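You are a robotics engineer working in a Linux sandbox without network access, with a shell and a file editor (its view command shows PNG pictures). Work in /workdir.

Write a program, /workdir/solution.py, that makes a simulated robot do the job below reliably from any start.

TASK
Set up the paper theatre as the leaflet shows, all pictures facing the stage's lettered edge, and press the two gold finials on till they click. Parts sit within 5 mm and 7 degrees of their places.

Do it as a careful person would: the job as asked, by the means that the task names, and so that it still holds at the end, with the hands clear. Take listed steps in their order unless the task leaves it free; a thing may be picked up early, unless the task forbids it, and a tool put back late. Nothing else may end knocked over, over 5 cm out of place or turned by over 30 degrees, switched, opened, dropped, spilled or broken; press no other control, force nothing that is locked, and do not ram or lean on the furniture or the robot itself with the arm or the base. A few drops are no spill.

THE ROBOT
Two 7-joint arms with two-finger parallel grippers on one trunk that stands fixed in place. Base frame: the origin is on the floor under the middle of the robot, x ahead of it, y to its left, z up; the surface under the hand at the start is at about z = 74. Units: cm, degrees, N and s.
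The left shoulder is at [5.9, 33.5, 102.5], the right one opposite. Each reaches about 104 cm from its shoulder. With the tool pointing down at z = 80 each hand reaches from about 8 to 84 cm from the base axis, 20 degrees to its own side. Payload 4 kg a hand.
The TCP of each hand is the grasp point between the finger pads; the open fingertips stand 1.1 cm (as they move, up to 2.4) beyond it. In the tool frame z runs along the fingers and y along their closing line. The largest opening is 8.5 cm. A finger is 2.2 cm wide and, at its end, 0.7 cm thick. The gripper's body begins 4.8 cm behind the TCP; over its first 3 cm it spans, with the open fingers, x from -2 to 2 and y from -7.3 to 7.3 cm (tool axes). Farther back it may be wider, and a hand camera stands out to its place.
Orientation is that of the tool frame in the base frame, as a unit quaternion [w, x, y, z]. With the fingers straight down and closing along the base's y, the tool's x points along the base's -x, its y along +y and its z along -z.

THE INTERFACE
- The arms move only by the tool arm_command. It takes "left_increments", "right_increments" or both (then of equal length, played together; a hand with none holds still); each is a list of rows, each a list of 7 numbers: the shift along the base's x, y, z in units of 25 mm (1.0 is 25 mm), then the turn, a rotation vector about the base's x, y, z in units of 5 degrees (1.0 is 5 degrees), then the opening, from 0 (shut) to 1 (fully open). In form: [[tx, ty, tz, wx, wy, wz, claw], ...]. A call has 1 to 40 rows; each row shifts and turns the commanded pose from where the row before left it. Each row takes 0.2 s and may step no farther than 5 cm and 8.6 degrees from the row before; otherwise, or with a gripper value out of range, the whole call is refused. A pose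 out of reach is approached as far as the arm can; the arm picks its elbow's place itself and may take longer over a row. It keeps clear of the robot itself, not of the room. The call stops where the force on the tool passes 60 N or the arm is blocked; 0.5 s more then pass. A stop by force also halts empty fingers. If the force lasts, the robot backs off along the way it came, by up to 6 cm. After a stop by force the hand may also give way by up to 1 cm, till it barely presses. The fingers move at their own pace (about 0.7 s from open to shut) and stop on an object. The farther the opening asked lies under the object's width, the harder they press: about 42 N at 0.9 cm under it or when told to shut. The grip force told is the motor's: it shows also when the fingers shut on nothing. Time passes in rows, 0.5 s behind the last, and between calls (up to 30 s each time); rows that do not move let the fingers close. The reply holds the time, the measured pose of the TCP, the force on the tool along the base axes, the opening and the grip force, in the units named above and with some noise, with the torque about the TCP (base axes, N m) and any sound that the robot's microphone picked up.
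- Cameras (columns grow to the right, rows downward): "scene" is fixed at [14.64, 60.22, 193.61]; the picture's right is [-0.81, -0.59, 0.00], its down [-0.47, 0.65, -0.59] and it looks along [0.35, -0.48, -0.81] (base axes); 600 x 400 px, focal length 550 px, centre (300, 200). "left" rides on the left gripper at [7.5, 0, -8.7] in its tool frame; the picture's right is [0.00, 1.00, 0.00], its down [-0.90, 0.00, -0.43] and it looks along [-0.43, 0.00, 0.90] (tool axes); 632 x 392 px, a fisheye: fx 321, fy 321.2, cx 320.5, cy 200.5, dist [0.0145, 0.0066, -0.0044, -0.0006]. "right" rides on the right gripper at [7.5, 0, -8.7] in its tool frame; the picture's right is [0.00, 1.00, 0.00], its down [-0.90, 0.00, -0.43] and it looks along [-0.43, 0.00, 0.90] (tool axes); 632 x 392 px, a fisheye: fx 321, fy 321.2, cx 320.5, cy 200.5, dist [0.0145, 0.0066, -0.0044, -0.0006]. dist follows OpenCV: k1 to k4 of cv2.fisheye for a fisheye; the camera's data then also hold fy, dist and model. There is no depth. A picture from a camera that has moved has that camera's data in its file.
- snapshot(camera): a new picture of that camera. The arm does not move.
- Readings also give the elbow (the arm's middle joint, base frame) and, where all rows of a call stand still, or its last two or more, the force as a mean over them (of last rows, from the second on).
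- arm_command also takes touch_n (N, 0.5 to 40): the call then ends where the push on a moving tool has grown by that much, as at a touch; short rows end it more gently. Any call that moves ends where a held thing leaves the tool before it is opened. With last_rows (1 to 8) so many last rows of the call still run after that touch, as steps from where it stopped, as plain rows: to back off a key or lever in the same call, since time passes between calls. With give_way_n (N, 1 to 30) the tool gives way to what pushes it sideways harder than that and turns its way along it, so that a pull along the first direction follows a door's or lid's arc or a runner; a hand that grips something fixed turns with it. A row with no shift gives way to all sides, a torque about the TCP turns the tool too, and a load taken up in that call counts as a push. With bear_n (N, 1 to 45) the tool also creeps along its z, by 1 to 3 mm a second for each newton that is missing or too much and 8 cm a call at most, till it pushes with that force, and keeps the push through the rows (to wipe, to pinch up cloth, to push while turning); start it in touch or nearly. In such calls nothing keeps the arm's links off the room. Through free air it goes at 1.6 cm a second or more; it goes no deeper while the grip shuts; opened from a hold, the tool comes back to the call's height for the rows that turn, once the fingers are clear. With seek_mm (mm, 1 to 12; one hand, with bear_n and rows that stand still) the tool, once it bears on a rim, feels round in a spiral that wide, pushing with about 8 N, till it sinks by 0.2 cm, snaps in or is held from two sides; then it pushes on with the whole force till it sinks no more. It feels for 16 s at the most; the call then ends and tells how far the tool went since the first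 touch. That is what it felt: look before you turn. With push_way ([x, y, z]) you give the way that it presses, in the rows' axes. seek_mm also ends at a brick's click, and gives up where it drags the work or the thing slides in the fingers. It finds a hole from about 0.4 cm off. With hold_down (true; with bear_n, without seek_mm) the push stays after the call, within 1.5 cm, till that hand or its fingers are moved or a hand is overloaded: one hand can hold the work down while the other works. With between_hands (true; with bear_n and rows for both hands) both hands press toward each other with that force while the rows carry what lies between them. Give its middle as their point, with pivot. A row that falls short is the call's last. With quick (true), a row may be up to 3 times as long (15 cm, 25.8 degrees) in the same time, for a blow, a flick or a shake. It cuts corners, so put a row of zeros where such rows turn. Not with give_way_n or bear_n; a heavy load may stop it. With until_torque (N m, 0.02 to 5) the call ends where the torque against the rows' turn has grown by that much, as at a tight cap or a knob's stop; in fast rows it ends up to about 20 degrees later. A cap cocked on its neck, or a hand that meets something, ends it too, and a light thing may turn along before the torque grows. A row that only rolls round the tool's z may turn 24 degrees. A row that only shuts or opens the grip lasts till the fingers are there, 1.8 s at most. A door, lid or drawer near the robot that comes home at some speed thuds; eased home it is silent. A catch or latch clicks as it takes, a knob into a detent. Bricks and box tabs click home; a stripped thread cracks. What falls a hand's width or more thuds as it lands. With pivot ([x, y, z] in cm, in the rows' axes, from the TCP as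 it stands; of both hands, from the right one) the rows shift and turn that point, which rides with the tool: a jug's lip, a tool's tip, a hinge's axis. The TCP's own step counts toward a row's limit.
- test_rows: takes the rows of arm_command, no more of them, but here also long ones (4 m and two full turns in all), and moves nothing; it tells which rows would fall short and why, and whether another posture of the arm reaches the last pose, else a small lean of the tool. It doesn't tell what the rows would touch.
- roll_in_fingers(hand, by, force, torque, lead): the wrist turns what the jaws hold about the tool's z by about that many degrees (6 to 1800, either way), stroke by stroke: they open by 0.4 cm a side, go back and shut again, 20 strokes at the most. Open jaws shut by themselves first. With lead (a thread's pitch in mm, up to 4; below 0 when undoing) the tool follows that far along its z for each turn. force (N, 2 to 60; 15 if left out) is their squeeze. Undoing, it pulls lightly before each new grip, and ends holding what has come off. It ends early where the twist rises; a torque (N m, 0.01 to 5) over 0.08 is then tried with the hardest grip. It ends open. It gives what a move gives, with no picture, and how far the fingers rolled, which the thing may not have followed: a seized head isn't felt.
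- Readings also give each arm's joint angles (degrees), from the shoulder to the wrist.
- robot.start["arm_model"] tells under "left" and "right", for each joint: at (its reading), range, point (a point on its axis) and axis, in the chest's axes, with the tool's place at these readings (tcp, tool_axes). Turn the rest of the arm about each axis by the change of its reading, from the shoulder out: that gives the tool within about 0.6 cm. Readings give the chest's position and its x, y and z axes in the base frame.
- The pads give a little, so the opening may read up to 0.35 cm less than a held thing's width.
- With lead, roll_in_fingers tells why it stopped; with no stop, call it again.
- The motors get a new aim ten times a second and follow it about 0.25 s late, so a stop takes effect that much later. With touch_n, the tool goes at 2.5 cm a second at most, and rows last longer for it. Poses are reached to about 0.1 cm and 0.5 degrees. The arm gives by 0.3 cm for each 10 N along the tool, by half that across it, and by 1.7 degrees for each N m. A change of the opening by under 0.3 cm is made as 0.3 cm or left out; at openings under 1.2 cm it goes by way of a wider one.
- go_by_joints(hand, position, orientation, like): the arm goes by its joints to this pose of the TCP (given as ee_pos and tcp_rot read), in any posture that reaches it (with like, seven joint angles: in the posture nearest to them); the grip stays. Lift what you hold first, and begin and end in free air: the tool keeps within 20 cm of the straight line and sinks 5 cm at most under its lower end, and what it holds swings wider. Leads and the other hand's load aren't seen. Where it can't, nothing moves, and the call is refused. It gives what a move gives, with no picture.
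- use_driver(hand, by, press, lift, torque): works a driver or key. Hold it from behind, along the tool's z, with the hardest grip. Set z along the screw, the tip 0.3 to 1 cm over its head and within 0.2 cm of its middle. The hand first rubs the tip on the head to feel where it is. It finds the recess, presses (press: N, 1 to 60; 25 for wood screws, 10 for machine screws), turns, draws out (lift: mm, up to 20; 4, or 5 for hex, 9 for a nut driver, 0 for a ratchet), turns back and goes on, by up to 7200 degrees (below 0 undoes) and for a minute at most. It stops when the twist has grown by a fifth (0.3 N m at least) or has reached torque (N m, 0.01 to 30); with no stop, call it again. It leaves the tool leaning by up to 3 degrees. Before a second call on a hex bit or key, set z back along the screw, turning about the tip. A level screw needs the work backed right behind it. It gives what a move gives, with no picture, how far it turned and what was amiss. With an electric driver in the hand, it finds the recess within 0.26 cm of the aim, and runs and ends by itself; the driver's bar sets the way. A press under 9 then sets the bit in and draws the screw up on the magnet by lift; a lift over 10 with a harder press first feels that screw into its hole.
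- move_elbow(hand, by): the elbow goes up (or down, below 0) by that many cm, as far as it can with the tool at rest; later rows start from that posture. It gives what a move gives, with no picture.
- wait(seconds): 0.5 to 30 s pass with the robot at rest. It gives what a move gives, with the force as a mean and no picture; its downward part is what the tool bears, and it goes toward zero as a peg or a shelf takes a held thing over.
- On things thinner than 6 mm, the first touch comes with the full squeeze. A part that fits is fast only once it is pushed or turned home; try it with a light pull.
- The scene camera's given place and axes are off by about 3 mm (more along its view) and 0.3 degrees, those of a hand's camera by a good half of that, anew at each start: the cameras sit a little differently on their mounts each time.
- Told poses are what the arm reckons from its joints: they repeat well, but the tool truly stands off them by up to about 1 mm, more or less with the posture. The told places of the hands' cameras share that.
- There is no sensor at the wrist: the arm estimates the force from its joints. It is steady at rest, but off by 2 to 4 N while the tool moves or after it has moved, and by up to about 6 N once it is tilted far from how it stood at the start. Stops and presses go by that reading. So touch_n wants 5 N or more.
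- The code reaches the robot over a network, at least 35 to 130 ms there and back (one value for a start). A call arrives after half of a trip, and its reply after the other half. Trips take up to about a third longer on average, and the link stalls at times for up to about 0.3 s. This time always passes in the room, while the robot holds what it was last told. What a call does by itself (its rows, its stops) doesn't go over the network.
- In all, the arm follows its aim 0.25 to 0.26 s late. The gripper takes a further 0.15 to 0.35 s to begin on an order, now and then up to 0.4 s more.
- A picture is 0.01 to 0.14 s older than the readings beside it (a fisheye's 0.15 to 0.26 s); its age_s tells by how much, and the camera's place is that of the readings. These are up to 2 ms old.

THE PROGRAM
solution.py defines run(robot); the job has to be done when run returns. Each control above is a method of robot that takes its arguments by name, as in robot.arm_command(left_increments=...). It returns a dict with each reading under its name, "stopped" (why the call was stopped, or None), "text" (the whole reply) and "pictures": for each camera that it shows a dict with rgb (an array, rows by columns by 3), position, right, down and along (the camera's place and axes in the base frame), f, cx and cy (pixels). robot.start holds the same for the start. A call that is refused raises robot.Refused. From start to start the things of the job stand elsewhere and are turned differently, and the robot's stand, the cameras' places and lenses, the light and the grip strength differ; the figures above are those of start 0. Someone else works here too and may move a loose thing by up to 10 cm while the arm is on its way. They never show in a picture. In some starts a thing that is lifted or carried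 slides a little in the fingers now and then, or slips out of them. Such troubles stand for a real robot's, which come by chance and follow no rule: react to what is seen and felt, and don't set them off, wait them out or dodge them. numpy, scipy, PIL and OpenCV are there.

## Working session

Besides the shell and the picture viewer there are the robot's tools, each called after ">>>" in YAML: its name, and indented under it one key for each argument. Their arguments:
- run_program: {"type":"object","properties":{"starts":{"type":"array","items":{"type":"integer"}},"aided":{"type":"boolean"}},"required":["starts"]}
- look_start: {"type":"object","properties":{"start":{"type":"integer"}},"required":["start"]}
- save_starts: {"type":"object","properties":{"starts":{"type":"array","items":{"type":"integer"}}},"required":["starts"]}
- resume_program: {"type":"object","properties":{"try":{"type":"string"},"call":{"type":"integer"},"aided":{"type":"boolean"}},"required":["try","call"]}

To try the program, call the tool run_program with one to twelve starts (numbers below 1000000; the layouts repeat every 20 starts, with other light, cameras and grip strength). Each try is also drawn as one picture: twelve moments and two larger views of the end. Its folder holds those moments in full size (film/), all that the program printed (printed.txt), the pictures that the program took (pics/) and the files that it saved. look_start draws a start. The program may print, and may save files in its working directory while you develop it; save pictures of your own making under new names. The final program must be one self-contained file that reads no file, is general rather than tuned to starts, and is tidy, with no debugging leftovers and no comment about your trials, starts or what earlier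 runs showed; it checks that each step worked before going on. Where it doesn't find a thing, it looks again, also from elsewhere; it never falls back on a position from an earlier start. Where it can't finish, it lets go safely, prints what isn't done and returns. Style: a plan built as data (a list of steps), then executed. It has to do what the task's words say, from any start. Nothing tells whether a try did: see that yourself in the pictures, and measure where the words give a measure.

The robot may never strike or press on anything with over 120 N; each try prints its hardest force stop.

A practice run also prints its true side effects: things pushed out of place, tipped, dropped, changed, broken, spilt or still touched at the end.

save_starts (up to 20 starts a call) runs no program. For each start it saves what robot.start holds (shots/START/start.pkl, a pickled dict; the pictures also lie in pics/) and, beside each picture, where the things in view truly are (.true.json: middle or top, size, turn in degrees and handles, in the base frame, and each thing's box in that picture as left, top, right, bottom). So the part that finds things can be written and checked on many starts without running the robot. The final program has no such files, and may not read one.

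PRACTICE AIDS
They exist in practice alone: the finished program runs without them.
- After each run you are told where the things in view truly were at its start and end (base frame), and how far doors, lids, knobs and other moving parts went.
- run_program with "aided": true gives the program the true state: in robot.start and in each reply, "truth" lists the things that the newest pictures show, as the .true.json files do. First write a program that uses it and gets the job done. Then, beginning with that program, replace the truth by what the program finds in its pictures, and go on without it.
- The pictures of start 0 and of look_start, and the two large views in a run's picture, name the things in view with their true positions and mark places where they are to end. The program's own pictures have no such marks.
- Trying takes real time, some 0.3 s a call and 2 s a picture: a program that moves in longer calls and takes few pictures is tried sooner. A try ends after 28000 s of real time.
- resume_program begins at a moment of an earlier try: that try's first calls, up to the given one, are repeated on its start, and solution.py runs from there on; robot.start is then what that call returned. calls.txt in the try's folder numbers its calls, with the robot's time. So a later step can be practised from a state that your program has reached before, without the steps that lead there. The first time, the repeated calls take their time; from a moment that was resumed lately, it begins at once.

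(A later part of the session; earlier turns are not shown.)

```bash
cd /workdir && cat src/f_looking.py
```

```text
# ---------------------------------------------------------------- looking

# From where a thing is best seen: the direction from it to the eye, and how far off.
Sight = namedtuple("Sight", "bearing elevation distance")
WORK_AREA = (36, 92, -56, 60)
SURVEYS = ({"left": (52, 17, 104, 0, 5, 0), "right": (52, -19, 104, 0, 5, 0)},
           {"left": (46, 36, 106, -15, 10, 0), "right": (48, -6, 106, 0, 10, 0)},
           {"left": (48, 6, 106, 0, 10, 0), "right": (46, -36, 106, 15, 10, 0)})


def front_of(pose):
    """The bearing toward which a part's picture faces."""
    return yaw_of(pose) - 90


def toward_arm(arm, pose):
    """The bearing from a pose to the arm's shoulder."""
    x, y, _ = arm.chain.shoulder - pose[:3, 3]
    return np.degrees(np.arctan2(y, x))


def outlooks(rig, arm, thing, pose, sight, near):
    """Tool poses from which the hand's camera would see a thing well: the best, and likest to near, first."""
    screens = rig.scene.screens(thing) + rig.other(arm).bulk(thing)
    own, near, target = Gripper.at(arm.opening).boxes, aim_of(near), apply(pose, thing.focus)

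    @cache
    def seen_from(swerve, rise, farther):
        facing = turn(2, sight.bearing + swerve) @ turn(1, -min(sight.elevation + rise, 88))
        eye = target + (sight.distance + farther) * facing[:3, 0]
        points = apply(pose, thing.edges(apply(inverse(pose), eye)).points)
        some = points[::len(points) // 40 + 1]
        return eye, some[~screens.hide(eye, some)], len(points) / max(len(some), 1), len(points)

    def cost(option):
        swerve, rise, farther, spin, tilt = option
        return abs(swerve) / 300 + abs(rise) / 200 + farther / 80 + abs(spin) / 600 + abs(tilt - 0.5 * near[4]) / 500

    waiting, whole = [], max(seen_from(0, 0, 0)[3], 1)
    options = product((0, -20, 20, -40, 40), (0, 12, -12, 24), (0, 5, 11),
                      (0, -30, 30, -60, 60, -90, 90, -135, 135, 180), (0, 20, -20, 40, -40))
    for index, option in enumerate(sorted(options, key=cost)):
        while waiting and waiting[0][0] <= cost(option):
            yield heappop(waiting)[2]
        eye, points, weight, _ = seen_from(*option[:3])
        tool = tool_pose((0, 0, 0, near[3] + option[3], option[4], 0))
        tool[:3, 3] = eye - (tool @ arm.camera)[:3, 3]
        if len(points) and arm.chain.spare(tool) > 1.5 and arm.chain.ease(tool) > 8:
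            camera = Camera(arm.lens, tool @ arm.camera, own.moved(tool))
            share = min(1.0, weight * (camera.sees(points) & camera.frames(camera.project(points), 25)).sum() / whole)
            if share > 0.3:
                heappush(waiting, (cost(option) + 0.7 * (1 - share), index, tool))
    while waiting:
        yield heappop(waiting)[2]


def look_at(rig, arm, thing, sight, near=None, pose=None):
    """Takes the hand to where it sees the thing, and gives its view."""
    obstacles = rig.obstacles(arm)
    tools = outlooks(rig, arm, thing, thing.pose if pose is None else pose, sight, arm.tool if near is None else near)
    for tool in islice((tool for tool in tools if obstacles.clearance(tool, arm.opening) > 1.0), 25):
        route = rig.route(arm, tool)
        if route is not None:
            rig.follow(arm, route[0])
            return rig.snapshot(arm)
    raise Trouble(f"the {arm.hand} hand can't get a view of the {thing.name}")


def dressed(scene, slab):
    """The edges of a slab together with those of the parts on it, as a function of the eye."""
    riders = scene.riders(slab)

    def edges(eye):
        sets = []
        for thing, local in [(slab, np.eye(4))] + [(part, part.local) for part in riders]:
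            own = thing.edges(apply(inverse(local), eye)).moved(local)
            others = sum((part.boxes.moved(part.local) for part in riders if part is not thing),
                         Boxes() if thing is slab else slab.boxes.moved(shift(z=-0.2)))
            sets.append(own.only(~others.hide(eye, own.points)))
        return Edges.joined(sets)

    return edges


def around(pose, shifts, turns):
    return np.array([pose @ placed(x, y, 0, yaw) for yaw, x, y in product(turns, shifts, shifts)])


def find_slabs(scene, views):
    """Searches the whole table for the stage and the boards, which it tells apart by what stands on them."""
    found = {}
    for kind in ([scene.stage], scene.boards):
        rim, rated = partial(slab_edges, kind[0].size, kind[0].to_table), []
        for pose in sweep_level(views, rim(50 * UP), kind[0].top, WORK_AREA, range(0, 180, 3)):
            near = around(pose, np.arange(-2.4, 2.5, 0.4), range(-4, 5, 2))
            fit = fit_pose(rim, near[match_poses(rim, near, views, 0.4).argmax()], views, (1, 1, 0, 0, 0, 3), (0.6, 0.3))
            for slab, flip in product(kind if fit.count > 25 else (), (0, 180)):
                whole = fit_pose(dressed(scene, slab), fit.pose @ turn(2, flip), views, (0.5, 0.5, 0, 0, 0, 1), (0.3, 0.15))
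                stayed = slab.pose is not None and gap(whole.pose, slab.pose)[0] < 15 and gap(whole.pose, slab.pose)[1] < 60
                if whole.share > 0.25:
                    rated.append((whole.share * whole.count * (3 if stayed else 1), slab, whole.pose))
        for _, slab, pose in sorted(rated, key=lambda entry: -entry[0]):
            if slab not in found and all(gap(pose, other)[0] > 20 for other in found.values()):
                found[slab] = pose
    return found


def find_room(scene, views):
    """Finds the leaflet, and the right wall by the end of the green table top."""
    poses = [placed(x, y, TABLE_Z, yaw) for x, y, yaw
             in product(np.arange(75, 97, 1.5), np.arange(-21, 22, 1.5), range(-105, -74, 3))]
    scores = match_poses(scene.leaflet.edges, poses, views, 1.0, most=60)
    fit = fit_pose(scene.leaflet.edges, poses[scores.argmax()], views, (2, 2, 0, 0, 0, 4), (1.2, 0.6, 0.3))
    if scores.max() > 0.35 and fit.share > 0.3:
        scene.leaflet.put(fit.pose)
    end = Edges.line((40, 0, 0), (95, 0, 0), (0, -1, 0), (0, 1, 0.3), 0.0, spacing=1.0)
    poses = [shift(0, y, TABLE_Z) for y in np.arange(-74, -50, 0.5)]
    scores = match_poses(lambda eye: end, poses, views, 1.2, scene.screens())
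    if scores.max() > 0.4:
        scene.wall = poses[scores.argmax()][1, 3] + 0.5


def gold_balls(scene, view, screens):
    """The gold balls that one view shows lying about: (how sure, middle)."""
    _, reddish, yellowish = np.moveaxis(view.tones, -1, 0)
    gold = np.clip((yellowish - 0.9) / 0.5, 0, 1) * np.clip((0.95 - np.abs(reddish - 0.6)) / 0.3, 0, 1)
    gold = cv2.GaussianBlur(gold.astype(np.float32), (0, 0), 1.5)
    spots = np.stack(np.meshgrid(np.arange(25, 105, 0.4), np.arange(-68, 68, 0.4), 0), -1).reshape(-1, 3)
    spots[:, 2] = scene.ground(spots) + BALL_RADIUS
    spots = spots[sample(gold, view.project(spots))[:, 0] > 0.3]
    spots = spots[view.sees(spots + 0.5 * UP) & ~screens.hide(view.eye, spots + 0.5 * UP, 0.4)]
    if not len(spots):
        return []
    toward = unit(view.eye - spots)
    first, angle = unit(np.cross(toward, (0.6, 0.8, 0.01)))[:, None], np.arange(12)[:, None] * np.pi / 6
    ring = np.cos(angle) * first + np.sin(angle) * np.cross(toward[:, None], first)
    inside, outside = (sample(gold, view.project(spots[:, None] + radius * ring))[..., 0].mean(1) for radius in (0.75, 1.7))
    scores, balls = inside - outside, []
    while scores.max() > 0.3:
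        best = scores.argmax()
        fit = fit_pose(Finial.ball, shift(*spots[best]), [view], (0.5, 0.5, 0.3, 0, 0, 0), (0.5, 0.25), screens)
        if fit.share > 0.4 and fit.count > 9:
            balls.append((scores[best] * fit.count, fit.pose[:3, 3]))
        scores[norm(np.cross(spots - spots[best], toward[best])) < 2.0] = 0
    return balls


def spot_finials(rig, views):
    """Notes where the loose finials lie; one that isn't in sight stays where it was last seen."""
    scene, held = rig.scene, [arm.load for arm in rig.arms.values()]
    loose = [part for part in map(scene.parts.get, FINIALS) if part.base is not scene.stage and part not in held]
    screens = scene.screens(*loose) + (Boxes() if scene.leaflet.pose is None else bulk_of([scene.leaflet]))
    seen = sorted((ball for view in views for ball in gold_balls(scene, view, screens)), key=lambda ball: -ball[0])
    hidden = [part.pose[:3, 3] for part in loose if part.pose is not None
              and not any(view.sees(part.pose[None, :3, 3] + 0.5 * UP, screens)[0] for view in views)]
    balls = []
    for ball in [middle for _, middle in seen] + hidden:
        if len(balls) < len(loose) and all(norm(ball - other) > 2.1 for other in balls):
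            balls.append(ball)
    for part in loose:
        if part.pose is not None:
            balls.sort(key=lambda ball: norm(ball - part.pose[:3, 3]))
        part.put(shift(*balls.pop(0)) if balls else None)


def survey(rig):
    """Looks over the table from above, from further places as long as something is missing."""
    views, arms = [], [arm for arm in rig.arms.values() if arm.load is None]
    for arm in rig.arms.values():
        if arm not in arms:
            rig.rest(arm)
    for aims in SURVEYS:
        for arm in sorted(arms, key=lambda arm: -abs(aims[arm.hand][1])):
            rig.go(arm, *(shift(z=rise) @ tool_pose(aims[arm.hand]) for rise in (0, 5)))
            rig.set_opening(arm, 8.5)
        views += [rig.snapshot(arm) for arm in arms]
        found = find_slabs(rig.scene, views)
        if len(found) == len(rig.scene.slabs):
            for slab, pose in found.items():
                slab.put(pose)
            find_room(rig.scene, views + [rig.view(rig.robot.snapshot(camera="scene")["pictures"]["scene"])])
            return spot_finials(rig, views)
    raise Trouble("the stage and the two boards aren't all to be seen")


def calibrate(rig, hand):
    """Learns how the hand's camera sits on its mount, by seeing the stage from four sides."""
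    arm, stage, side = rig.arms[hand], rig.scene.stage, 1 if hand == "left" else -1
    rig.rest(rig.other(arm))
    rig.set_opening(arm, 8.5)
    views = []
    for quarter, (x, y) in enumerate(((-8, 7), (0, -2), (-5, 7), (0, -2))):
        aims = [(*stage.pose[:3, 3] + (x, side * y, height), side * 90 * quarter, 0, 0) for height in (13, 18, 24)]
        rig.go(arm, *(arm.chain.drawn_in(tool_pose(aim), 2.0) for aim in aims))
        views.append(rig.snapshot(arm))
    edges = dressed(rig.scene, stage)
    fits = [fit_pose(edges, stage.pose @ turn(2, flip), views, (1, 1, 0, 0, 0, 3), (0.6, 0.3)) for flip in (0, 180)]
    mount, fit = fit_mount(edges, max(fits, key=lambda fit: fit.count).pose, views, arm.mount)
    if fit.share < 0.45:
        raise Trouble("the stage isn't where it was seen")
    arm.mount = mount
    stage.put(fit.pose)


def track(rig, slab, view, *held):
    """Takes the slab's pose anew from a close view."""
    screens = rig.scene.screens(slab, *rig.scene.riders(slab)) + sum(held, Boxes())
    fit = fit_pose(dressed(rig.scene, slab), slab.pose, [view], (0.5, 0.5, 0, 0, 0, 1), (0.5, 0.25, 0.1), screens)
    if fit.share < 0.3 or fit.count < 20:
        raise Trouble(f"the {slab.name} isn't where it was seen")
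    slab.put(fit.pose)


def measure(rig, part, views, guess, leeway):
    """The part's pose near a guess, or None if it isn't seen there."""
    fit = fit_pose(part.edges, guess, views, leeway, (0.5, 0.25, 0.1), rig.scene.screens(part))
    return fit.pose if fit.share > 0.35 and fit.count > 15 else None


def measure_finial(rig, part, views, middle):
    """The pose of a finial whose ball is near this point, whichever way it is turned; None if there is none."""
    screens = rig.scene.screens(part)
    ball = fit_pose(part.ball, shift(*middle), views, (0.4, 0.4, 0.4, 0, 0, 0), (0.6, 0.3), screens).pose
    turns = [ball @ turn(2, 137.5 * index) @ turn(1, np.degrees(np.arccos(1 - (index + 0.5) / 60))) for index in range(120)]
    scores = np.array([match_poses(part.edges, [pose], views, 0.1, screens)[0] for pose in turns])
    fits = [fit_pose(part.edges, turns[index], views, part.leeway, (0.3, 0.15, 0.1), screens) for index in np.argsort(-scores)[:4]]
    best = max(fits, key=lambda fit: fit.share * fit.count)
    return best.pose if best.share > 0.5 and best.count > 15 else None
```

```bash
cd /workdir && cat src/g_skills.py src/h_plan.py
```

```text
# ---------------------------------------------------------------- taking and setting parts

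PLAY = 1.2                      # how much wider than a part the fingers stand around it
LIFT = 2.0                      # how far a part is drawn straight up out of its board

Hold = namedtuple("Hold", "merit take grip opening")        # the tool's pose in the base frame and in the part's


def rated_poses(arm, obstacles, part, pose, grip, rise, most_cost):
    """The tool poses for one grip on the variants of a part's pose: (merit, tool pose), the best first."""
    found, yaw = [], aim_of(arm.tool)[3]
    for variant, cost in part.variants:
        tool = pose @ variant @ grip
        spare, ease = arm.chain.spare(raised(tool, rise)), arm.chain.ease(tool)
        if cost > most_cost or spare < LEAST_SPARE + 0.1 or ease < 0 or cost and any(merit > 4 - cost for merit, _ in found):
            continue
        room = obstacles.clearance(tool, part.thickness + PLAY)
        if room > TIGHT + 0.05:
            swing = abs(wrap(aim_of(tool)[3] - yaw))
            found.append((1.5 * min(room, 1.2) + 0.3 * min(spare, 4) + min(ease / 30, 1) - cost - swing / 300, tool))
    return sorted(found, key=lambda entry: -entry[0])


def holds_on(rig, arm, part):
    """The ways to take a part that stands upright."""
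    obstacles = rig.obstacles(arm, part)
    return [Hold(merit + rating, take, grip, part.thickness + PLAY + 0.4 * abs(aim_of(inverse(part.pose) @ take)[5]))
            for grip, merit in part.grips for rating, take in rated_poses(arm, obstacles, part, part.pose, grip, LIFT, 7)[:3]]


def choose_hold(rig, arm, part, holds):
    """The best of these holds by which the part can also be set in its place, or None."""
    around, others, rise = rig.obstacles(arm), rig.obstacles(arm, part), part.depth + 1
    options = [(hold.merit + rating, index, put) for index, hold in enumerate(holds)
               for rating, put in rated_poses(arm, others, part, rig.scene.place_of(part), hold.grip, rise, 2)[:4]]
    options.sort(key=lambda option: -option[0])

    @cache
    def way_to(index, end_room):
        return plan_route(arm.chain, around, arm.tool, arm.joints, holds[index].take, holds[index].opening, None, end_room)

    for end_room, most in ((22, 12), (8, 50)):
        for _, index, put in options[:most]:
            hold, there = holds[index], way_to(index, end_room)
            if there and plan_route(arm.chain, others, raised(hold.take, LIFT), there[1], raised(put, rise),
                                    part.thickness, apply(inverse(hold.grip), part.points), end_room):
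                return hold
    return None


def shut_on(rig, arm, part, hold):
    """Brings the fingers around a part, shuts them and notes how it sits in them."""
    rig.set_opening(arm, hold.opening)
    rig.go(arm, hold.take, feel=4.0)
    off = inverse(arm.tool) @ hold.take
    rig.set_opening(arm, 0.0)
    if not 0.5 * part.thickness < arm.opening < part.thickness + 0.3:
        rig.set_opening(arm, part.thickness + PLAY)
        raise Trouble(f"the fingers missed the {part.name}")
    arm.load, arm.carried = part, nudge((off[0, 3], 0, off[2, 3], 0, rotvec(off)[1], 0)) @ inverse(hold.grip)
    part.put(None)


def take(rig, arm, part):
    """Looks at a part on its board, grips it and draws it out."""
    def best_hold():
        hold = choose_hold(rig, arm, part, holds_on(rig, arm, part))
        if hold is None:
            raise Trouble(f"the {arm.hand} hand finds no grip for the {part.name}")
        return hold

    board = part.base
    rig.set_opening(arm, part.thickness + PLAY)
    rig.raise_elbow(arm)
    near = best_hold().take
    beside = front_of(part.pose) if isinstance(part, CutOut) else aim_of(near)[3] + 90
    view = look_at(rig, arm, part, Sight(beside, 52, 19), near)
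    track(rig, board, view)
    pose = measure(rig, part, [view], part.pose, part.leeway)
    if pose is None:
        raise Trouble(f"the {part.name} isn't to be seen on its board")
    part.put(pose, board)
    shut_on(rig, arm, part, best_hold())
    rig.slide(arm, LIFT * UP, 0.7)


def bring_over(rig, arm):
    """Carries the load to just over its place, looks at the stage there and gives the tool's pose at the place."""
    scene, part, rise = rig.scene, arm.load, arm.load.depth + 1
    puts = rated_poses(arm, rig.obstacles(arm), part, scene.place_of(part), inverse(arm.carried), rise, 2)
    over = rig.go(arm, *(raised(put, rise) for _, put in puts[:6]))
    put = inverse(scene.place_of(part)) @ raised(over, -rise)
    track(rig, scene.stage, rig.snapshot(arm), part.boxes.moved(arm.tool @ arm.carried))
    return scene.place_of(part) @ put


def lower_into(rig, arm, put, depth):
    """Lowers the load gently, then firmly, then feeling for the opening; tells how far short of the bottom it stays."""
    foot = arm.carried[:3, 3]
    offset = apply(put, foot) - apply(arm.tool, foot)
    entry = shift(*arm.tool[:3, 3] + offset - arm.sent[:3, 3]) @ raised(arm.sent, depth + 0.4)
    rig.drive(arm, [raised(entry, 0.4 if offset[2] > -depth - 0.8 else 0), entry])
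    rig.slide(arm, -(depth + 0.48) * UP, 0.3, touch_n=8)
    for options in ({}, {"seek_mm": 3.0}):
        if 0.25 < arm.tool[2, 3] - put[2, 3] < depth + 0.25:
            rig.bear_down(arm, 14, **options)
    return arm.tool[2, 3] - put[2, 3]


def inspect_load(rig, arm):
    """Shows the load to the other hand's camera, to learn how it sits in the fingers now."""
    part, other, side = arm.load, rig.other(arm), 1 if arm.hand == "left" else -1
    shows = [placed(x, side * y, z, yaw) @ shift(*-inverse(arm.carried)[:3, 3]) @ inverse(arm.carried)
             for z, (x, y), yaw in product((101, 108), ((36, 10), (42, 16)), 90 - side * np.array((90, 60, 115)))]
    rig.go(arm, *shows)
    rig.set_opening(other, 8.5)
    view = look_at(rig, other, part, Sight(front_of(arm.tool @ arm.carried), 25, 23), pose=arm.tool @ arm.carried)
    slides = [arm.tool @ nudge((x, 0, z, 0, angle, 0)) @ arm.carried for angle, x, z
              in product(range(-30, 31, 3), np.arange(-1.5, 1.6, 0.3), np.arange(-1.5, 2.6, 0.3))]
    guess = slides[match_poses(part.edges, slides, [view], 0.2).argmax()]
    pose = measure(rig, part, [view], guess, (1, 0.05, 1, 0, 5, 0))
    rig.rest(other)
    if pose is None:
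        raise Trouble(f"the {part.name} isn't to be seen in the fingers")
    slide = inverse(arm.tool) @ pose @ inverse(arm.carried)
    arm.carried = nudge((slide[0, 3], 0, slide[2, 3], 0, rotvec(slide)[1], 0)) @ arm.carried
    return gap(slide, np.eye(4))


def let_go(rig, arm, base):
    part = arm.load
    part.put(arm.tool @ arm.carried, base)
    arm.load = None
    rig.set_opening(arm, part.thickness + PLAY)


def insert(rig, arm):
    """Sets the load in its place; where it doesn't go in, sees how it sits in the fingers now."""
    depth = arm.load.depth
    for _ in range(3):
        if lower_into(rig, arm, bring_over(rig, arm), depth) < 0.25:
            return let_go(rig, arm, rig.scene.stage)
        rig.slide(arm, (depth + 1) * UP)
        inspect_load(rig, arm)
    raise Trouble(f"the {arm.load.name} won't go into its place")


def confirm(rig, arm, part):
    """Sees that a part stands in its place, looking again from elsewhere before it says no."""
    stage = rig.scene.stage
    bearing = front_of(stage.pose) if isinstance(part, CutOut) else toward_arm(arm, part.pose)
    for swerve in (0, 35, -35):
        view = look_at(rig, arm, part, Sight(bearing + swerve, 52, 20))
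        track(rig, stage, view)
        goal = rig.scene.place_of(part)
        pose = measure(rig, part, [view], goal, np.maximum(part.leeway, (0.3, 0.1, 0.3, 2.5, 3, 0)))
        if pose is not None and gap(pose, goal)[0] < 0.4 and gap(pose, goal)[1] < 5:
            return part.put(pose, stage)
    raise Trouble(f"the {part.name} doesn't stand in its place")


def set_part(rig, hand, name):
    arm, part = rig.arms[hand], rig.scene.parts[name]
    rig.rest(rig.other(arm))
    if part.base is not rig.scene.stage:
        if arm.load is None:
            if part.pose is None:
                rig.scene.return_to_board(part)
            take(rig, arm, part)
        insert(rig, arm)
    confirm(rig, arm, part)


def sight_posts(rig, hand):
    """The posts have play in their holes: sees from two sides how each of them leans."""
    arm, stage = rig.arms[hand], rig.scene.stage
    rig.rest(rig.other(arm))
    for post in map(rig.scene.parts.get, POSTS):
        views = [look_at(rig, arm, post, Sight(toward_arm(arm, post.pose) + swerve, 48, 20)) for swerve in (-45, 45)]
        track(rig, stage, views[-1])
        pose = measure(rig, post, views, rig.scene.place_of(post), post.leeway)
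        if pose is None:
            raise Trouble(f"the {post.name} doesn't stand in its place")
        post.put(pose, stage)


# ---------------------------------------------------------------- the finials

def find_finial(rig, arm, part):
    """Finds a loose finial, and sees from close by how it lies."""
    searches = iter(FINIAL_SEARCH)
    while part.pose is None:
        aim = next(searches, None)
        if aim is None:
            raise Trouble(f"the {part.name} is nowhere to be seen")
        rig.go(arm, *(raised(tool_pose(aim), rise) for rise in (0, 5, 10)))
        spot_finials(rig, [rig.snapshot(arm)])
    toward = toward_arm(arm, part.pose)
    views = [look_at(rig, arm, part, Sight(toward - 50, 62, 19))]
    spot_finials(rig, views)
    if part.pose is not None:
        views.append(look_at(rig, arm, part, Sight(toward + 40, 55, 16)))
        part.put(measure_finial(rig, part, views, part.pose[:3, 3]))
    if part.pose is None:
        raise Trouble(f"the {part.name} isn't where it was seen")


def holds_on_ball(rig, arm, part):
    """The ways to take a finial by its ball, the best first: the socket should point ahead and show to the camera."""
    obstacles, socket, holds = rig.obstacles(arm, part), -part.pose[:3, 2], []
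    bearing = np.degrees(np.arctan2(socket[1], socket[0]))
    for swerve, tilt in product(range(0, 360, 12), range(-45, 46, 15)):
        at_ball = tool_pose((*part.pose[:3, 3], bearing + swerve, tilt, 0))
        if arm.chain.spare(raised(at_ball, LIFT + 2)) < LEAST_SPARE + 0.1 or arm.chain.ease(at_ball) < 10:
            continue
        x, y, z = socket @ at_ball[:3, :3]
        opening = 2 * max(BALL_RADIUS, BALL_HEIGHT * abs(y) + COLLAR_RADIUS * np.hypot(x, z)) + PLAY
        for beyond, aside in ((0.7, 0), (0.5, 0), (0.35, 0), (0.5, 0.55), (0.5, -0.55), (0.2, 0)):
            take = at_ball @ shift(aside, 0, beyond - fingertip(part.thickness))
            if obstacles.clearance(take, opening) > TIGHT + 0.03:
                merit = 4 * min(beyond, 0.6) - 2 * abs(aside) - 12 * abs(y) - abs(wrap(np.degrees(np.arctan2(x, z)) - 35)) / 20
                holds.append(Hold(merit, take, inverse(part.pose) @ take, opening))
                break
    return sorted(holds, key=lambda hold: -hold.merit)


def see_ball_in_fingers(rig, arm, view):
    part = arm.load
    pose = measure_finial(rig, part, [view], (arm.tool @ arm.carried)[:3, 3])
    if pose is None:
        raise Trouble(f"the {part.name} isn't to be seen in the fingers")
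    arm.carried = inverse(arm.tool) @ pose
    arm.carried[1, 3] = 0.0


def take_finial(rig, arm, part):
    """Picks a finial up, if possible so that it can go straight on to its peg."""
    rig.raise_elbow(arm)
    rig.set_opening(arm, 8.5)
    find_finial(rig, arm, part)
    holds = holds_on_ball(rig, arm, part)
    square = [hold for hold in holds if abs(hold.grip[2, 1]) < 0.1]
    around = rig.obstacles(arm)
    hold = choose_hold(rig, arm, part, square[:14]) or next(
        (hold for hold in holds[:30] if plan_route(arm.chain, around, arm.tool, arm.joints, hold.take, hold.opening)), None)
    if hold is None:
        raise Trouble(f"the {arm.hand} hand finds no grip for the {part.name}")
    shut_on(rig, arm, part, hold)
    rig.slide(arm, LIFT * UP, 0.7)
    see_ball_in_fingers(rig, arm, rig.snapshot(arm))


def lay_down(rig, arm):
    """Lays the finial on the empty board, turned so that the next grip can be a better one."""
    part, board, obstacles, options = arm.load, rig.scene.boards[1], rig.obstacles(arm), []
    fingers = Gripper.at(part.thickness).points
    for spot, yaw, tilt in product(((-3, -7), (2, -5), (-3, 4), (3, -11)), range(0, 360, 20), range(-45, 46, 15)):
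        tool = tool_pose((0, 0, 0, yaw, tilt, 0))
        pose = tool @ arm.carried
        resting = apply(pose, part.points)[:, 2].min()
        lowest = min(resting, apply(tool, fingers)[:, 2].min() - 0.12)
        tool[:3, 3] = apply(board.pose, (*spot, 0)) - (*pose[:2, 3], lowest)
        if resting - lowest < 0.35:
            options.append((min(pose[2, 2], 0) - 0.3 * (resting - lowest) + 0.15 * (pose[:2, 2] @ (0.8, -0.6)), tool))
    tools = (tool for _, tool in sorted(options, key=lambda option: -option[0])
             if arm.chain.spare(tool) > 3 and arm.chain.ease(tool) > 15 and obstacles.clearance(tool, part.thickness + PLAY) > 0.1)
    rig.go(arm, *(raised(tool, LIFT) for tool in islice(tools, 20)))
    rig.slide(arm, (0.05 - LIFT) * UP, 0.4, touch_n=8)
    let_go(rig, arm, None)
    rig.slide(arm, LIFT * UP)


def bring_to_peg(rig, arm):
    """Carries the finial to just over its peg, seeing both on the way; gives the tool's pose at the place, or None."""
    scene, part, rise = rig.scene, arm.load, arm.load.depth + 1.5
    post = scene.parts[POSTS[FINIALS.index(part.name)]]
    puts = rated_poses(arm, rig.obstacles(arm), part, scene.place_of(part), inverse(arm.carried), rise + 4, 0)
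    route = next(filter(None, (rig.route(arm, raised(put, rise + 4)) for _, put in puts[:12])), None)
    if route is None or abs(arm.carried[1, 2]) > 0.25:
        return None
    rig.follow(arm, route[0])
    views = [rig.snapshot(arm)]
    rig.slide(arm, -4 * UP)
    views.append(rig.snapshot(arm))
    see_ball_in_fingers(rig, arm, views[-1])
    pose = measure(rig, post, views, post.pose, (0.3, 0.3, 0.1, 2, 2, 0))
    if pose is None:
        raise Trouble(f"the {post.name} isn't where it was seen")
    post.put(pose, scene.stage)
    held, place = arm.tool @ arm.carried, scene.place_of(part)
    upright = nudge((0, 0, 0, *np.degrees(np.arcsin(np.cross(held[:3, 2], UP))))) @ held
    upright[:3, 3] = place[:3, 3]
    return upright @ inverse(arm.carried)


def press_finial(rig, hand, name):
    arm, part = rig.arms[hand], rig.scene.parts[name]
    rig.rest(rig.other(arm))
    for _ in range(4):
        if arm.load is None:
            take_finial(rig, arm, part)
        put = bring_to_peg(rig, arm)
        if put is None:
            lay_down(rig, arm)
            continue
        rig.drive(arm, [raised(put, part.depth + 1.2)] * 2)
        see_ball_in_fingers(rig, arm, rig.snapshot(arm))
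        rig.drive(arm, [raised(put, part.depth + 0.4)])
        log('put z', put[2, 3])
        rig.slide(arm, -(part.depth + 0.48) * UP, 0.2, touch_n=6)
        rig.snapshot(arm)
        for force in (10, 15, 20, 25, 30):
            rig.bear_down(arm, force)
            see_ball_in_fingers(rig, arm, rig.snapshot(arm))
        let_go(rig, arm, rig.scene.stage)
        return confirm(rig, arm, part)


FINIAL_SEARCH = [(x, y, 100, yaw, tilt, 0) for x, y, yaw, tilt in
                 ((58, -32, 0, 0), (72, -36, 0, 15), (58, -42, 60, 0), (66, -18, -60, 0), (42, -28, 0, 0), (44, 0, 0, 0), (66, 10, 0, 10))]


# ---------------------------------------------------------------- the job

PLAN = [
    (survey,),
    (calibrate, "right"),
    (calibrate, "left"),
    (set_part, "left", "cottage"),
    (set_part, "left", "fir tree"),
    (set_part, "right", "apple tree"),
    (set_part, "left", "backdrop"),
    (set_part, "left", "tulip"),
    (set_part, "left", "sunflower"),
    (set_part, "right", "pink flower"),
    (set_part, "left", "toadstool"),
    (set_part, "right", "snail"),
    (set_part, "right", "first post"),
    (set_part, "right", "second post"),
    (sight_posts, "right"),
    (set_part, "right", "arch"),
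    (press_finial, "right", "first finial"),
    (press_finial, "right", "second finial"),
]


def carry_out(rig, action, arguments):
    """Does one step; after trouble it backs off, looks the table over and takes the step up again."""
    for attempt in range(4):
        try:
            if attempt:
                for arm in rig.arms.values():
                    rig.back_off(arm)
                survey(rig)
            action(rig, *arguments)
            return True
        except Trouble as trouble:
            print(trouble)
    return False


def run(robot):
    rig = Rig(robot)
    for action, *arguments in PLAN:
        if not carry_out(rig, action, arguments):
            return
```

```bash
cd /workdir && cat src/z_debug.py; cat lib.py; cat fake.py; cat both.sh; cat ed.py; cat tmp/short.py
```

```text
# ================================================================ DEBUG LAYER
import pickle, time, traceback, base64, zlib
np.set_printoptions(precision=2, suppress=True, linewidth=200)
DBG = dict(call=0, t=0.0, snap=0, truth={}, rig=None, step=0)
_logf = open("log.txt", "w")


def log(*a, show=False):
    s = f"[{DBG['call']:3d} {DBG['t']:5.0f}] " + " ".join(str(x) for x in a)
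    _logf.write(s + "\n"); _logf.flush()
    if show: print(s)


def state_of(rig):
    sc = rig.scene
    things = [sc.leaflet, *sc.slabs, *sc.parts.values()]
    return dict(wall=sc.wall, step=DBG['step'], call=DBG['call'],
                things={t.name: (t.base and t.base.name, t.local) for t in things},
                arms={h: dict(tool=a.tool, joints=a.joints, opening=a.opening, asked=a.asked, sent=a.sent, mount=a.mount, camera=a.camera,
                              load=a.load and a.load.name, carried=a.carried) for h, a in rig.arms.items()})


def restore(rig, st, readings=True):
    sc = rig.scene
    things = {t.name: t for t in [sc.leaflet, *sc.slabs, *sc.parts.values()]}
    sc.wall = st['wall']
    for n, (b, l) in st['things'].items():
        things[n].base, things[n].local = things.get(b), l
    for h, d in st['arms'].items():
        for k, v in d.items():
            if readings or k not in ('tool', 'joints', 'opening'):
                setattr(rig.arms[h], k, things.get(v) if k == 'load' else v)


class Spy:
    def __init__(self, robot):
        self.r, self.Refused, self.start = robot, robot.Refused, robot.start
        DBG['first'] = {k: v for k, v in robot.start.items()}
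        pickle.dump(DBG['first'], open("first.pkl", "wb"))

    def __getattr__(self, name):
        def call(**kw):
            rep = getattr(self.r, name)(**kw)
            DBG['call'] += 1
            DBG['t'] = rep.get('time', DBG['t'])
            for t in rep.get('truth', []) if isinstance(rep.get('truth'), list) else (rep.get('truth') or {}).get('things', []):
                DBG['truth'].setdefault(t['name'], {})[DBG['call']] = DBG['truth'].get(t['name'], {}).get(DBG['call'], []) + [t]
            if name == 'snapshot':
                DBG['snap'] += 1
                pic = rep['pictures'][kw['camera']]
                pickle.dump(dict(picture=pic, camera=kw['camera'], state=state_of(DBG['rig']), truth=rep.get('truth')), open(f"s{DBG['call']:04d}.pkl", "wb"))
                log('snapshot', kw['camera'])
            else:
                h = kw.get('hand') or ('left' if 'left_increments' in kw else 'right')
                opts = {k: v for k, v in kw.items() if 'increments' not in k}
                extra = {k: v for k, v in rep.items() if not k.startswith(('left', 'right', 'chest')) and k not in ('time', 'stopped', 'text', 'pictures', 'truth')}
                log(name[:4], h[0], len(kw.get(h + '_increments', [])), opts or '', aim_of(pose_of(rep[h + '_ee_pos'], rep[h + '_tcp_rot'])),
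                    'F', np.array(rep[h + '_wrist_force']).round(1), 'M', np.array(rep[h + '_moment']), 'op', rep[h + '_opening'], rep[h + '_grasp_force'], extra or '',
                    ('STOP ' + rep['stopped']) if rep['stopped'] else '')
                if (extra or rep['stopped'] or 'seek_mm' in opts) and DBG.get('texts', 0) < 40:
                    DBG['texts'] = DBG.get('texts', 0) + 1
                    log('TEXT', repr(rep['text'][:400]))
            return rep
        return call


def true_of(name):
    key = [k for k in DBG['truth'] if name.split()[-1 if 'post' in name or 'finial' in name else 0] in k]
    if not key: return None
    c = max(DBG['truth'][key[0]])
    return [(c, t['centre'], t['yaw'], t['tilt']) for t in DBG['truth'][key[0]][c]]


def overlay(tag, view, edges):
    im = cv2.resize(np.ascontiguousarray(view.lens['rgb'][:, :, ::-1]), None, fx=2, fy=2, interpolation=cv2.INTER_CUBIC)
    if len(edges.points):
        for u in view.project(edges.only(view.sees(edges.points)).points):
            cv2.circle(im, (int(2 * u[0] + 1), int(2 * u[1] + 1)), 1, (255, 255, 0), -1)
    cv2.imwrite(f"o{DBG['call']:04d}_{tag}.jpg", im)


_fit_pose = fit_pose
def fit_pose(edges_of, pose, views, leeway, spans=(0.5, 0.25, 0.1), screens=None):
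    fit = _fit_pose(edges_of, pose, views, leeway, spans, screens)
    import sys
    who = sys._getframe(1).f_code.co_name
    if who not in ('<genexpr>', 'find_slabs', 'find_room', '<listcomp>', 'calibrate'):
        d = inverse(pose) @ fit.pose
        name = getattr(getattr(edges_of, '__self__', None), 'name', 'slab')
        log('fit', who, name, f"share {fit.share:.2f} n {fit.count}", 'moved', d[:3, 3], rotvec(d), 'spread', fit.spread, 'at', fit.pose[:3, 3], round(yaw_of(fit.pose), 1),
            '' if name == 'slab' else true_of(name) or '')
        overlay(name.replace(' ', '_'), views[-1], edges_of(apply(inverse(fit.pose), views[-1].eye)).moved(fit.pose))
    return fit


_fit_mount = fit_mount
def fit_mount(*a):
    mount, fit = _fit_mount(*a)
    log('mount', mount, f"share {fit.share:.2f} n {fit.count}", fit.pose[:3, 3], round(yaw_of(fit.pose), 2), true_of('stage') or '')
    return mount, fit


_Trouble_init = Trouble.__init__
def _tinit(self, *a):
    Exception.__init__(self, *a)
    log('TROUBLE', *a)
Trouble.__init__ = _tinit

_Rig_init = Rig.__init__
def _rinit(self, robot):
    _Rig_init(self, robot)
    DBG['rig'] = self
    if RESUME is not None:
        restore(self, RESUME, readings=False)
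Rig.__init__ = _rinit
RESUME = None


def traced(index, action):
    def step(rig, *arguments):
        DBG['step'] = index
        pickle.dump(state_of(rig), open(f"step{index:02d}_c{DBG['call']:04d}.pkl", "wb"))
        log('STEP', index, action.__name__, *arguments, f'cpu {time.process_time():.0f}')
        return action(rig, *arguments)
    step.__name__, step.__doc__ = action.__name__, action.__doc__
    return step


_run = run
def run(robot):
    first = 0 if RESUME is None else RESUME['step']
    if RESUME is not None:
        DBG['call'] = RESUME['call']
    PLAN[:] = [(traced(i, step[0]), *step[1:]) for i, step in enumerate(PLAN) if i >= first]
    try:
        _run(Spy(robot))
    except Exception:
        log(traceback.format_exc(), show=True)
    log('END', f'cpu {time.process_time():.0f}', show=True)
"""Loads the sources for offline tests."""
import sys, glob, pickle, time
sys.path.insert(0,'/workdir')
from truth import truth
for f in sorted(glob.glob('/workdir/src/[a-h]_*.py')): exec(compile(open(f).read(),f,'exec'))
np.set_printoptions(precision=2,suppress=True,linewidth=200)
def load(f): return pickle.load(open(f,'rb'))
def draw(v,edges,im=None,k=2,col=(255,255,0)):
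    if im is None: im=cv2.resize(np.ascontiguousarray(v.lens['rgb'][:,:,::-1]),None,fx=k,fy=k,interpolation=cv2.INTER_CUBIC)
    if edges is not None and len(edges.points):
        e=edges.only(v.sees(edges.points))
        for u in v.project(e.points): cv2.circle(im,(int((u[0]+.5)*k),int((u[1]+.5)*k)),1,col,-1)
    return im
def true_scene(scene,i):
    T=truth(i); st=T['stage'][0]; out={scene.stage:placed(*st['centre'][:2],77,st['yaw'])}
    for b,n,o in ((scene.boards[0],'toadstool',(4,-11)),(scene.boards[1],'snail',(-8.5,-8))):
        t=T[n][0]; out[b]=placed(*t['centre'][:2],75.6,t['yaw'])@shift(-o[0],-o[1])
    return out
class Dummy:
    def __init__(s,i): s.start=load(f'/workdir/shots/{i}/start.pkl')
exec(open('/workdir/src/z_debug.py').read().split("def state_of")[1].split("class Spy")[0].join(["def state_of",""]))
_rigs={}
def snap(run,call):
    """(rig as it was, view, truth) of a saved snapshot"""
    if run not in _rigs:
        class D: start=load(f'/workdir/runs/{run}/first.pkl')
        _rigs[run]=Rig(D)
    rig=_rigs[run]; d=load(f'/workdir/runs/{run}/s{call:04d}.pkl'); restore(rig,d['state'])
    v=rig.view(d['picture'],rig.arms[d['camera']].mount if d['camera']!='scene' else np.zeros(6))
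    return rig,v,d['truth']
def calls(run): return sorted(int(f[-8:-4]) for f in glob.glob(f'/workdir/runs/{run}/s[0-9]*.pkl'))
def ortho(v,c,half,s,up=UP,step=.5,g=.7):
    """picture around point c on the plane facing the eye"""
    from cam import grid,gamma
    d=unit(c-v.eye); ex=unit(np.cross(d,up)); ey=np.cross(ex,d)
    u,w=np.meshgrid(np.arange(-half[0],half[0],1/s),np.arange(half[1],-half[1],-1/s))
    px=v.project(c+u[...,None]*ex+w[...,None]*ey).astype(np.float32)
    im=gamma(cv2.remap(np.ascontiguousarray(v.lens['rgb'][:,:,::-1]),px[...,0],px[...,1],cv2.INTER_CUBIC),g)
    return grid(im,(-half[0],half[0]),(-half[1],half[1]),s,step) if step else im
def sheet(ims,cols,f='/workdir/tmp/a.png'):
    h=max(i.shape[0] for i in ims); w=max(i.shape[1] for i in ims)
    ims=[cv2.copyMakeBorder(i,0,h-i.shape[0],0,w-i.shape[1],0) for i in ims]; ims+=[ims[0]*0]*(-len(ims)%cols)
    cv2.imwrite(f,np.vstack([np.hstack(ims[k:k+cols]) for k in range(0,len(ims),cols)]))
"""Offline planning test: a kinematic robot, truth instead of vision."""
import sys, glob, pickle, time, traceback
sys.path.insert(0,'/workdir')
from truth import truth
for f in sorted(glob.glob('/workdir/src/[a-h]_*.py')): exec(compile(open(f).read(),f,'exec'))
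np.set_printoptions(precision=1,suppress=True,linewidth=200)
WALLS={4:-57,11:-57.5,14:-59,17:-60,3:-61,1:-62,13:-61,7:-61}
class Fake:
    class Refused(Exception): pass
    def __init__(s,i):
        s.start=pickle.load(open(f'/workdir/shots/{i}/start.pkl','rb')); s.r={k:v for k,v in s.start.items() if k not in('pictures',)}
        s.ch={h:Chain(s.start['arm_model'][h],pose_from_axes(s.start['chest position'],s.start['chest axes'])) for h in HANDS}
        s.P={h:pose_of(s.r[h+'_ee_pos'],s.r[h+'_tcp_rot']) for h in HANDS}; s.q={h:np.radians(s.r[h+'_joint angles']) for h in HANDS}
        s.t=0; s.thick=0.3; s.snaps=0
    def arm_command(s,**kw):
        for h in HANDS:
            rows=kw.get(h+'_increments')
            if rows is None: continue
            assert 1<=len(rows)<=40
            for r in rows:
                r=np.array(r); assert norm(r[:3])<=2 and norm(r[3:6])*5<=8.6 and 0<=r[6]<=1
                P=nudge([0,0,0,*r[3:6]*5])@s.P[h]; P[:3,3]=s.P[h][:3,3]+r[:3]*2.5; s.P[h]=P
                q,_=s.ch[h].follow(s.q[h],P)
                if q is None: print('   !! IK fail',h,aim_of(P))
                else: s.q[h]=q
                s.t+=max(.2,norm(r[:3]) if 'touch_n' in kw else 0)
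            if abs(rows[-1][6]*8.5-s.r[h+'_opening'])>.5 and len(rows)==1: s.t+=.8
            s.r[h+'_ee_pos']=list(s.P[h][:3,3]); s.r[h+'_tcp_rot']=list(np.roll(Rotation.from_matrix(s.P[h][:3,:3]).as_quat(),1))
            s.r[h+'_joint angles']=list(np.degrees(s.q[h])); s.r[h+'_opening']=max(rows[-1][6]*8.5,s.thick)
        s.t+=.6; return dict(s.r)
    def move_elbow(s,hand,by):
        c=s.ch[hand]; q=s.q[hand]; z0=c.forward(q)[1][3,2]
        for _ in range(200):
            tool,pl,ax=c.forward(q)
            if pl[3,2]>=z0+by: break
            J=np.concatenate([np.cross(ax,(tool[:3,3]-pl)/100),ax],1).T; n=np.linalg.svd(J)[2][-1]
            n=n*np.sign(c.forward(q+n*.01)[1][3,2]-pl[3,2]); q2=c.follow(q+n*.03,s.P[hand])[0]
            if c.room(q2)<1: break
            q=q2
        s.q[hand]=q; s.r[hand+'_joint angles']=list(np.degrees(q)); s.t+=2; s.elb=getattr(s,'elb',0)+1; return dict(s.r)
    def snapshot(s,camera): s.snaps+=1; return {'pictures':{camera:s.start['pictures'][camera]}}
def true_scene(scene,i):
    T=truth(i); st=T['stage'][0]; out={scene.stage:placed(*st['centre'][:2],77,st['yaw'])}
    for b,n,o in ((scene.boards[0],'toadstool',(4,-11)),(scene.boards[1],'snail',(-8.5,-8))):
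        t=T[n][0]; out[b]=placed(*t['centre'][:2],75.6,t['yaw'])@shift(-o[0],-o[1])
    return out
_room,_fit=find_room,fit_pose
def install(i):
    G=globals()
    G['find_slabs']=lambda scene,views:true_scene(scene,i)
    def fr(scene,views):
        G['fit_pose']=_fit; _room(scene,views); G['fit_pose']=lambda e,pose,*a,**k:Fit(pose,1,100,None)
        scene.wall=WALLS.get(i,-63)+.5
        if scene.leaflet.pose is None: print('no leaflet')
    G['find_room']=fr
    G['fit_pose']=lambda e,pose,*a,**k:Fit(pose,1,100,None)
    FIN=[]
    for t in truth(i)['finial']:
        b=np.radians(t['yaw']); FIN.append(shift(*t['centre'][:2],(75.6 if t['centre'][2]>76 else 74)+(1.5 if t['tilt']==0 else 1.09))@turn(2,np.random.RandomState(i+len(FIN)+SEED).uniform(0,360))@turn(1,t['tilt']))
    done=set()
    def spot(rig,views):
        for n,p in zip(FINIALS,FIN):
            if n not in done: done.add(n); rig.scene.parts[n].put(p)
    G['spot_finials']=spot
    G['measure_finial']=lambda rig,part,views,m: part.pose if part.pose is not None else rig.arms['right'].tool@rig.arms['right'].carried
    G['log']=lambda *a:None
    G['fit_mount']=lambda e,pose,v,m:(m,Fit(pose,1,100,None))
_shut=shut_on
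def shut_on(rig,arm,part,hold):
    rig.robot.thick=part.thickness; _shut(rig,arm,part,hold); rig.robot.info=f"take {aim_of(hold.take)} grip z{hold.grip[2,3]:.1f} spare {arm.chain.spare(hold.take):.1f} room {rig.obstacles(arm).clearance(hold.take,part.thickness+PLAY):.2f}"
_let=let_go
def let_go(rig,arm,base):
    rig.robot.info+=f" | put {aim_of(arm.tool)} spare {arm.chain.spare(arm.tool):.1f} room {rig.obstacles(arm).clearance(arm.tool,arm.load.thickness+PLAY):.2f} J {np.degrees(arm.joints).round()}"; rig.robot.thick=.3; _let(rig,arm,base)
_lay=lay_down
def lay_down(rig,arm):
    rig.robot.lays=getattr(rig.robot,'lays',0)+1; p=arm.load; a=aim_of(arm.tool); t0=np.degrees(np.arccos((arm.tool@arm.carried)[2,2])); _lay(rig,arm); print("   lay",a,t0.round(),"->",aim_of(arm.tool),np.degrees(np.arccos(p.pose[2,2])).round())
import os
SEED=int(os.environ.get('SEED',0)); FIRST=int(os.environ.get('FIRST',0))
def trial(i,verbose):
    install(i); R=Fake(i); rig=Rig(R); t0=time.time(); bad=[]
    for k,(action,*a) in enumerate(PLAN):
        if 2<k<FIRST:
            if len(a)>1: p=rig.scene.parts[a[1]]; p.put(rig.scene.place_of(p),rig.scene.stage)
            continue
        t=time.time(); R.info=''
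        try: action(rig,*a)
        except Trouble as e:
            bad.append(f'{a}: {e}'); print('   TROUBLE',a,e,R.info)
            if len(a)>1:
                rig.arms[a[0]].load=None; p=rig.scene.parts[a[1]]; p.put(rig.scene.place_of(p),rig.scene.stage); R.thick=.3
        if verbose: print(f'{R.t:5.0f} cpu {time.time()-t:4.1f}',action.__name__[:4],*a,R.info)
    print(f'start {i}: robot {R.t:.0f} s, cpu {time.time()-t0:.0f} s, snaps {R.snaps} elbows {getattr(R,"elb",0)} lays {getattr(R,"lays",0)}',bad,flush=True)
if __name__=='__main__':
    for i in sys.argv[2:]: trial(int(i),sys.argv[1]=='v')
#!/bin/bash
# both.sh v|q : fake planning on all 20 layouts, two processes
cd /workdir; export OMP_NUM_THREADS=1
python3 fake.py $1 0 1 2 3 4 5 6 7 8 9 > tmp/o1.txt 2>&1 &
python3 fake.py $1 10 11 12 13 14 15 16 17 18 19 > tmp/o2.txt 2>&1; wait; cat tmp/o1.txt tmp/o2.txt
def sub(f,a,b,n=1):
    f='/workdir/src/'+[g for g in __import__('os').listdir('/workdir/src') if g.startswith(f)][0]
    s=open(f).read(); assert s.count(a)>=1,('missing',f,a); assert n==0 or s.count(a)==1,('ambiguous',f,a); open(f,'w').write(s.replace(a,b))
def swap(f,start,end,new):
    """replaces from the text 'start' up to (not including) the text 'end' (None: to the file's end)"""
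    f='/workdir/src/'+[g for g in __import__('os').listdir('/workdir/src') if g.startswith(f)][0]
    s=open(f).read(); assert s.count(start)==1,('start',s.count(start),start); i=s.index(start); j=len(s) if end is None else s.index(end,i+1)
    open(f,'w').write(s[:i]+new+s[j:])
PLAN[:] = PLAN[:2] + PLAN[12:]
```

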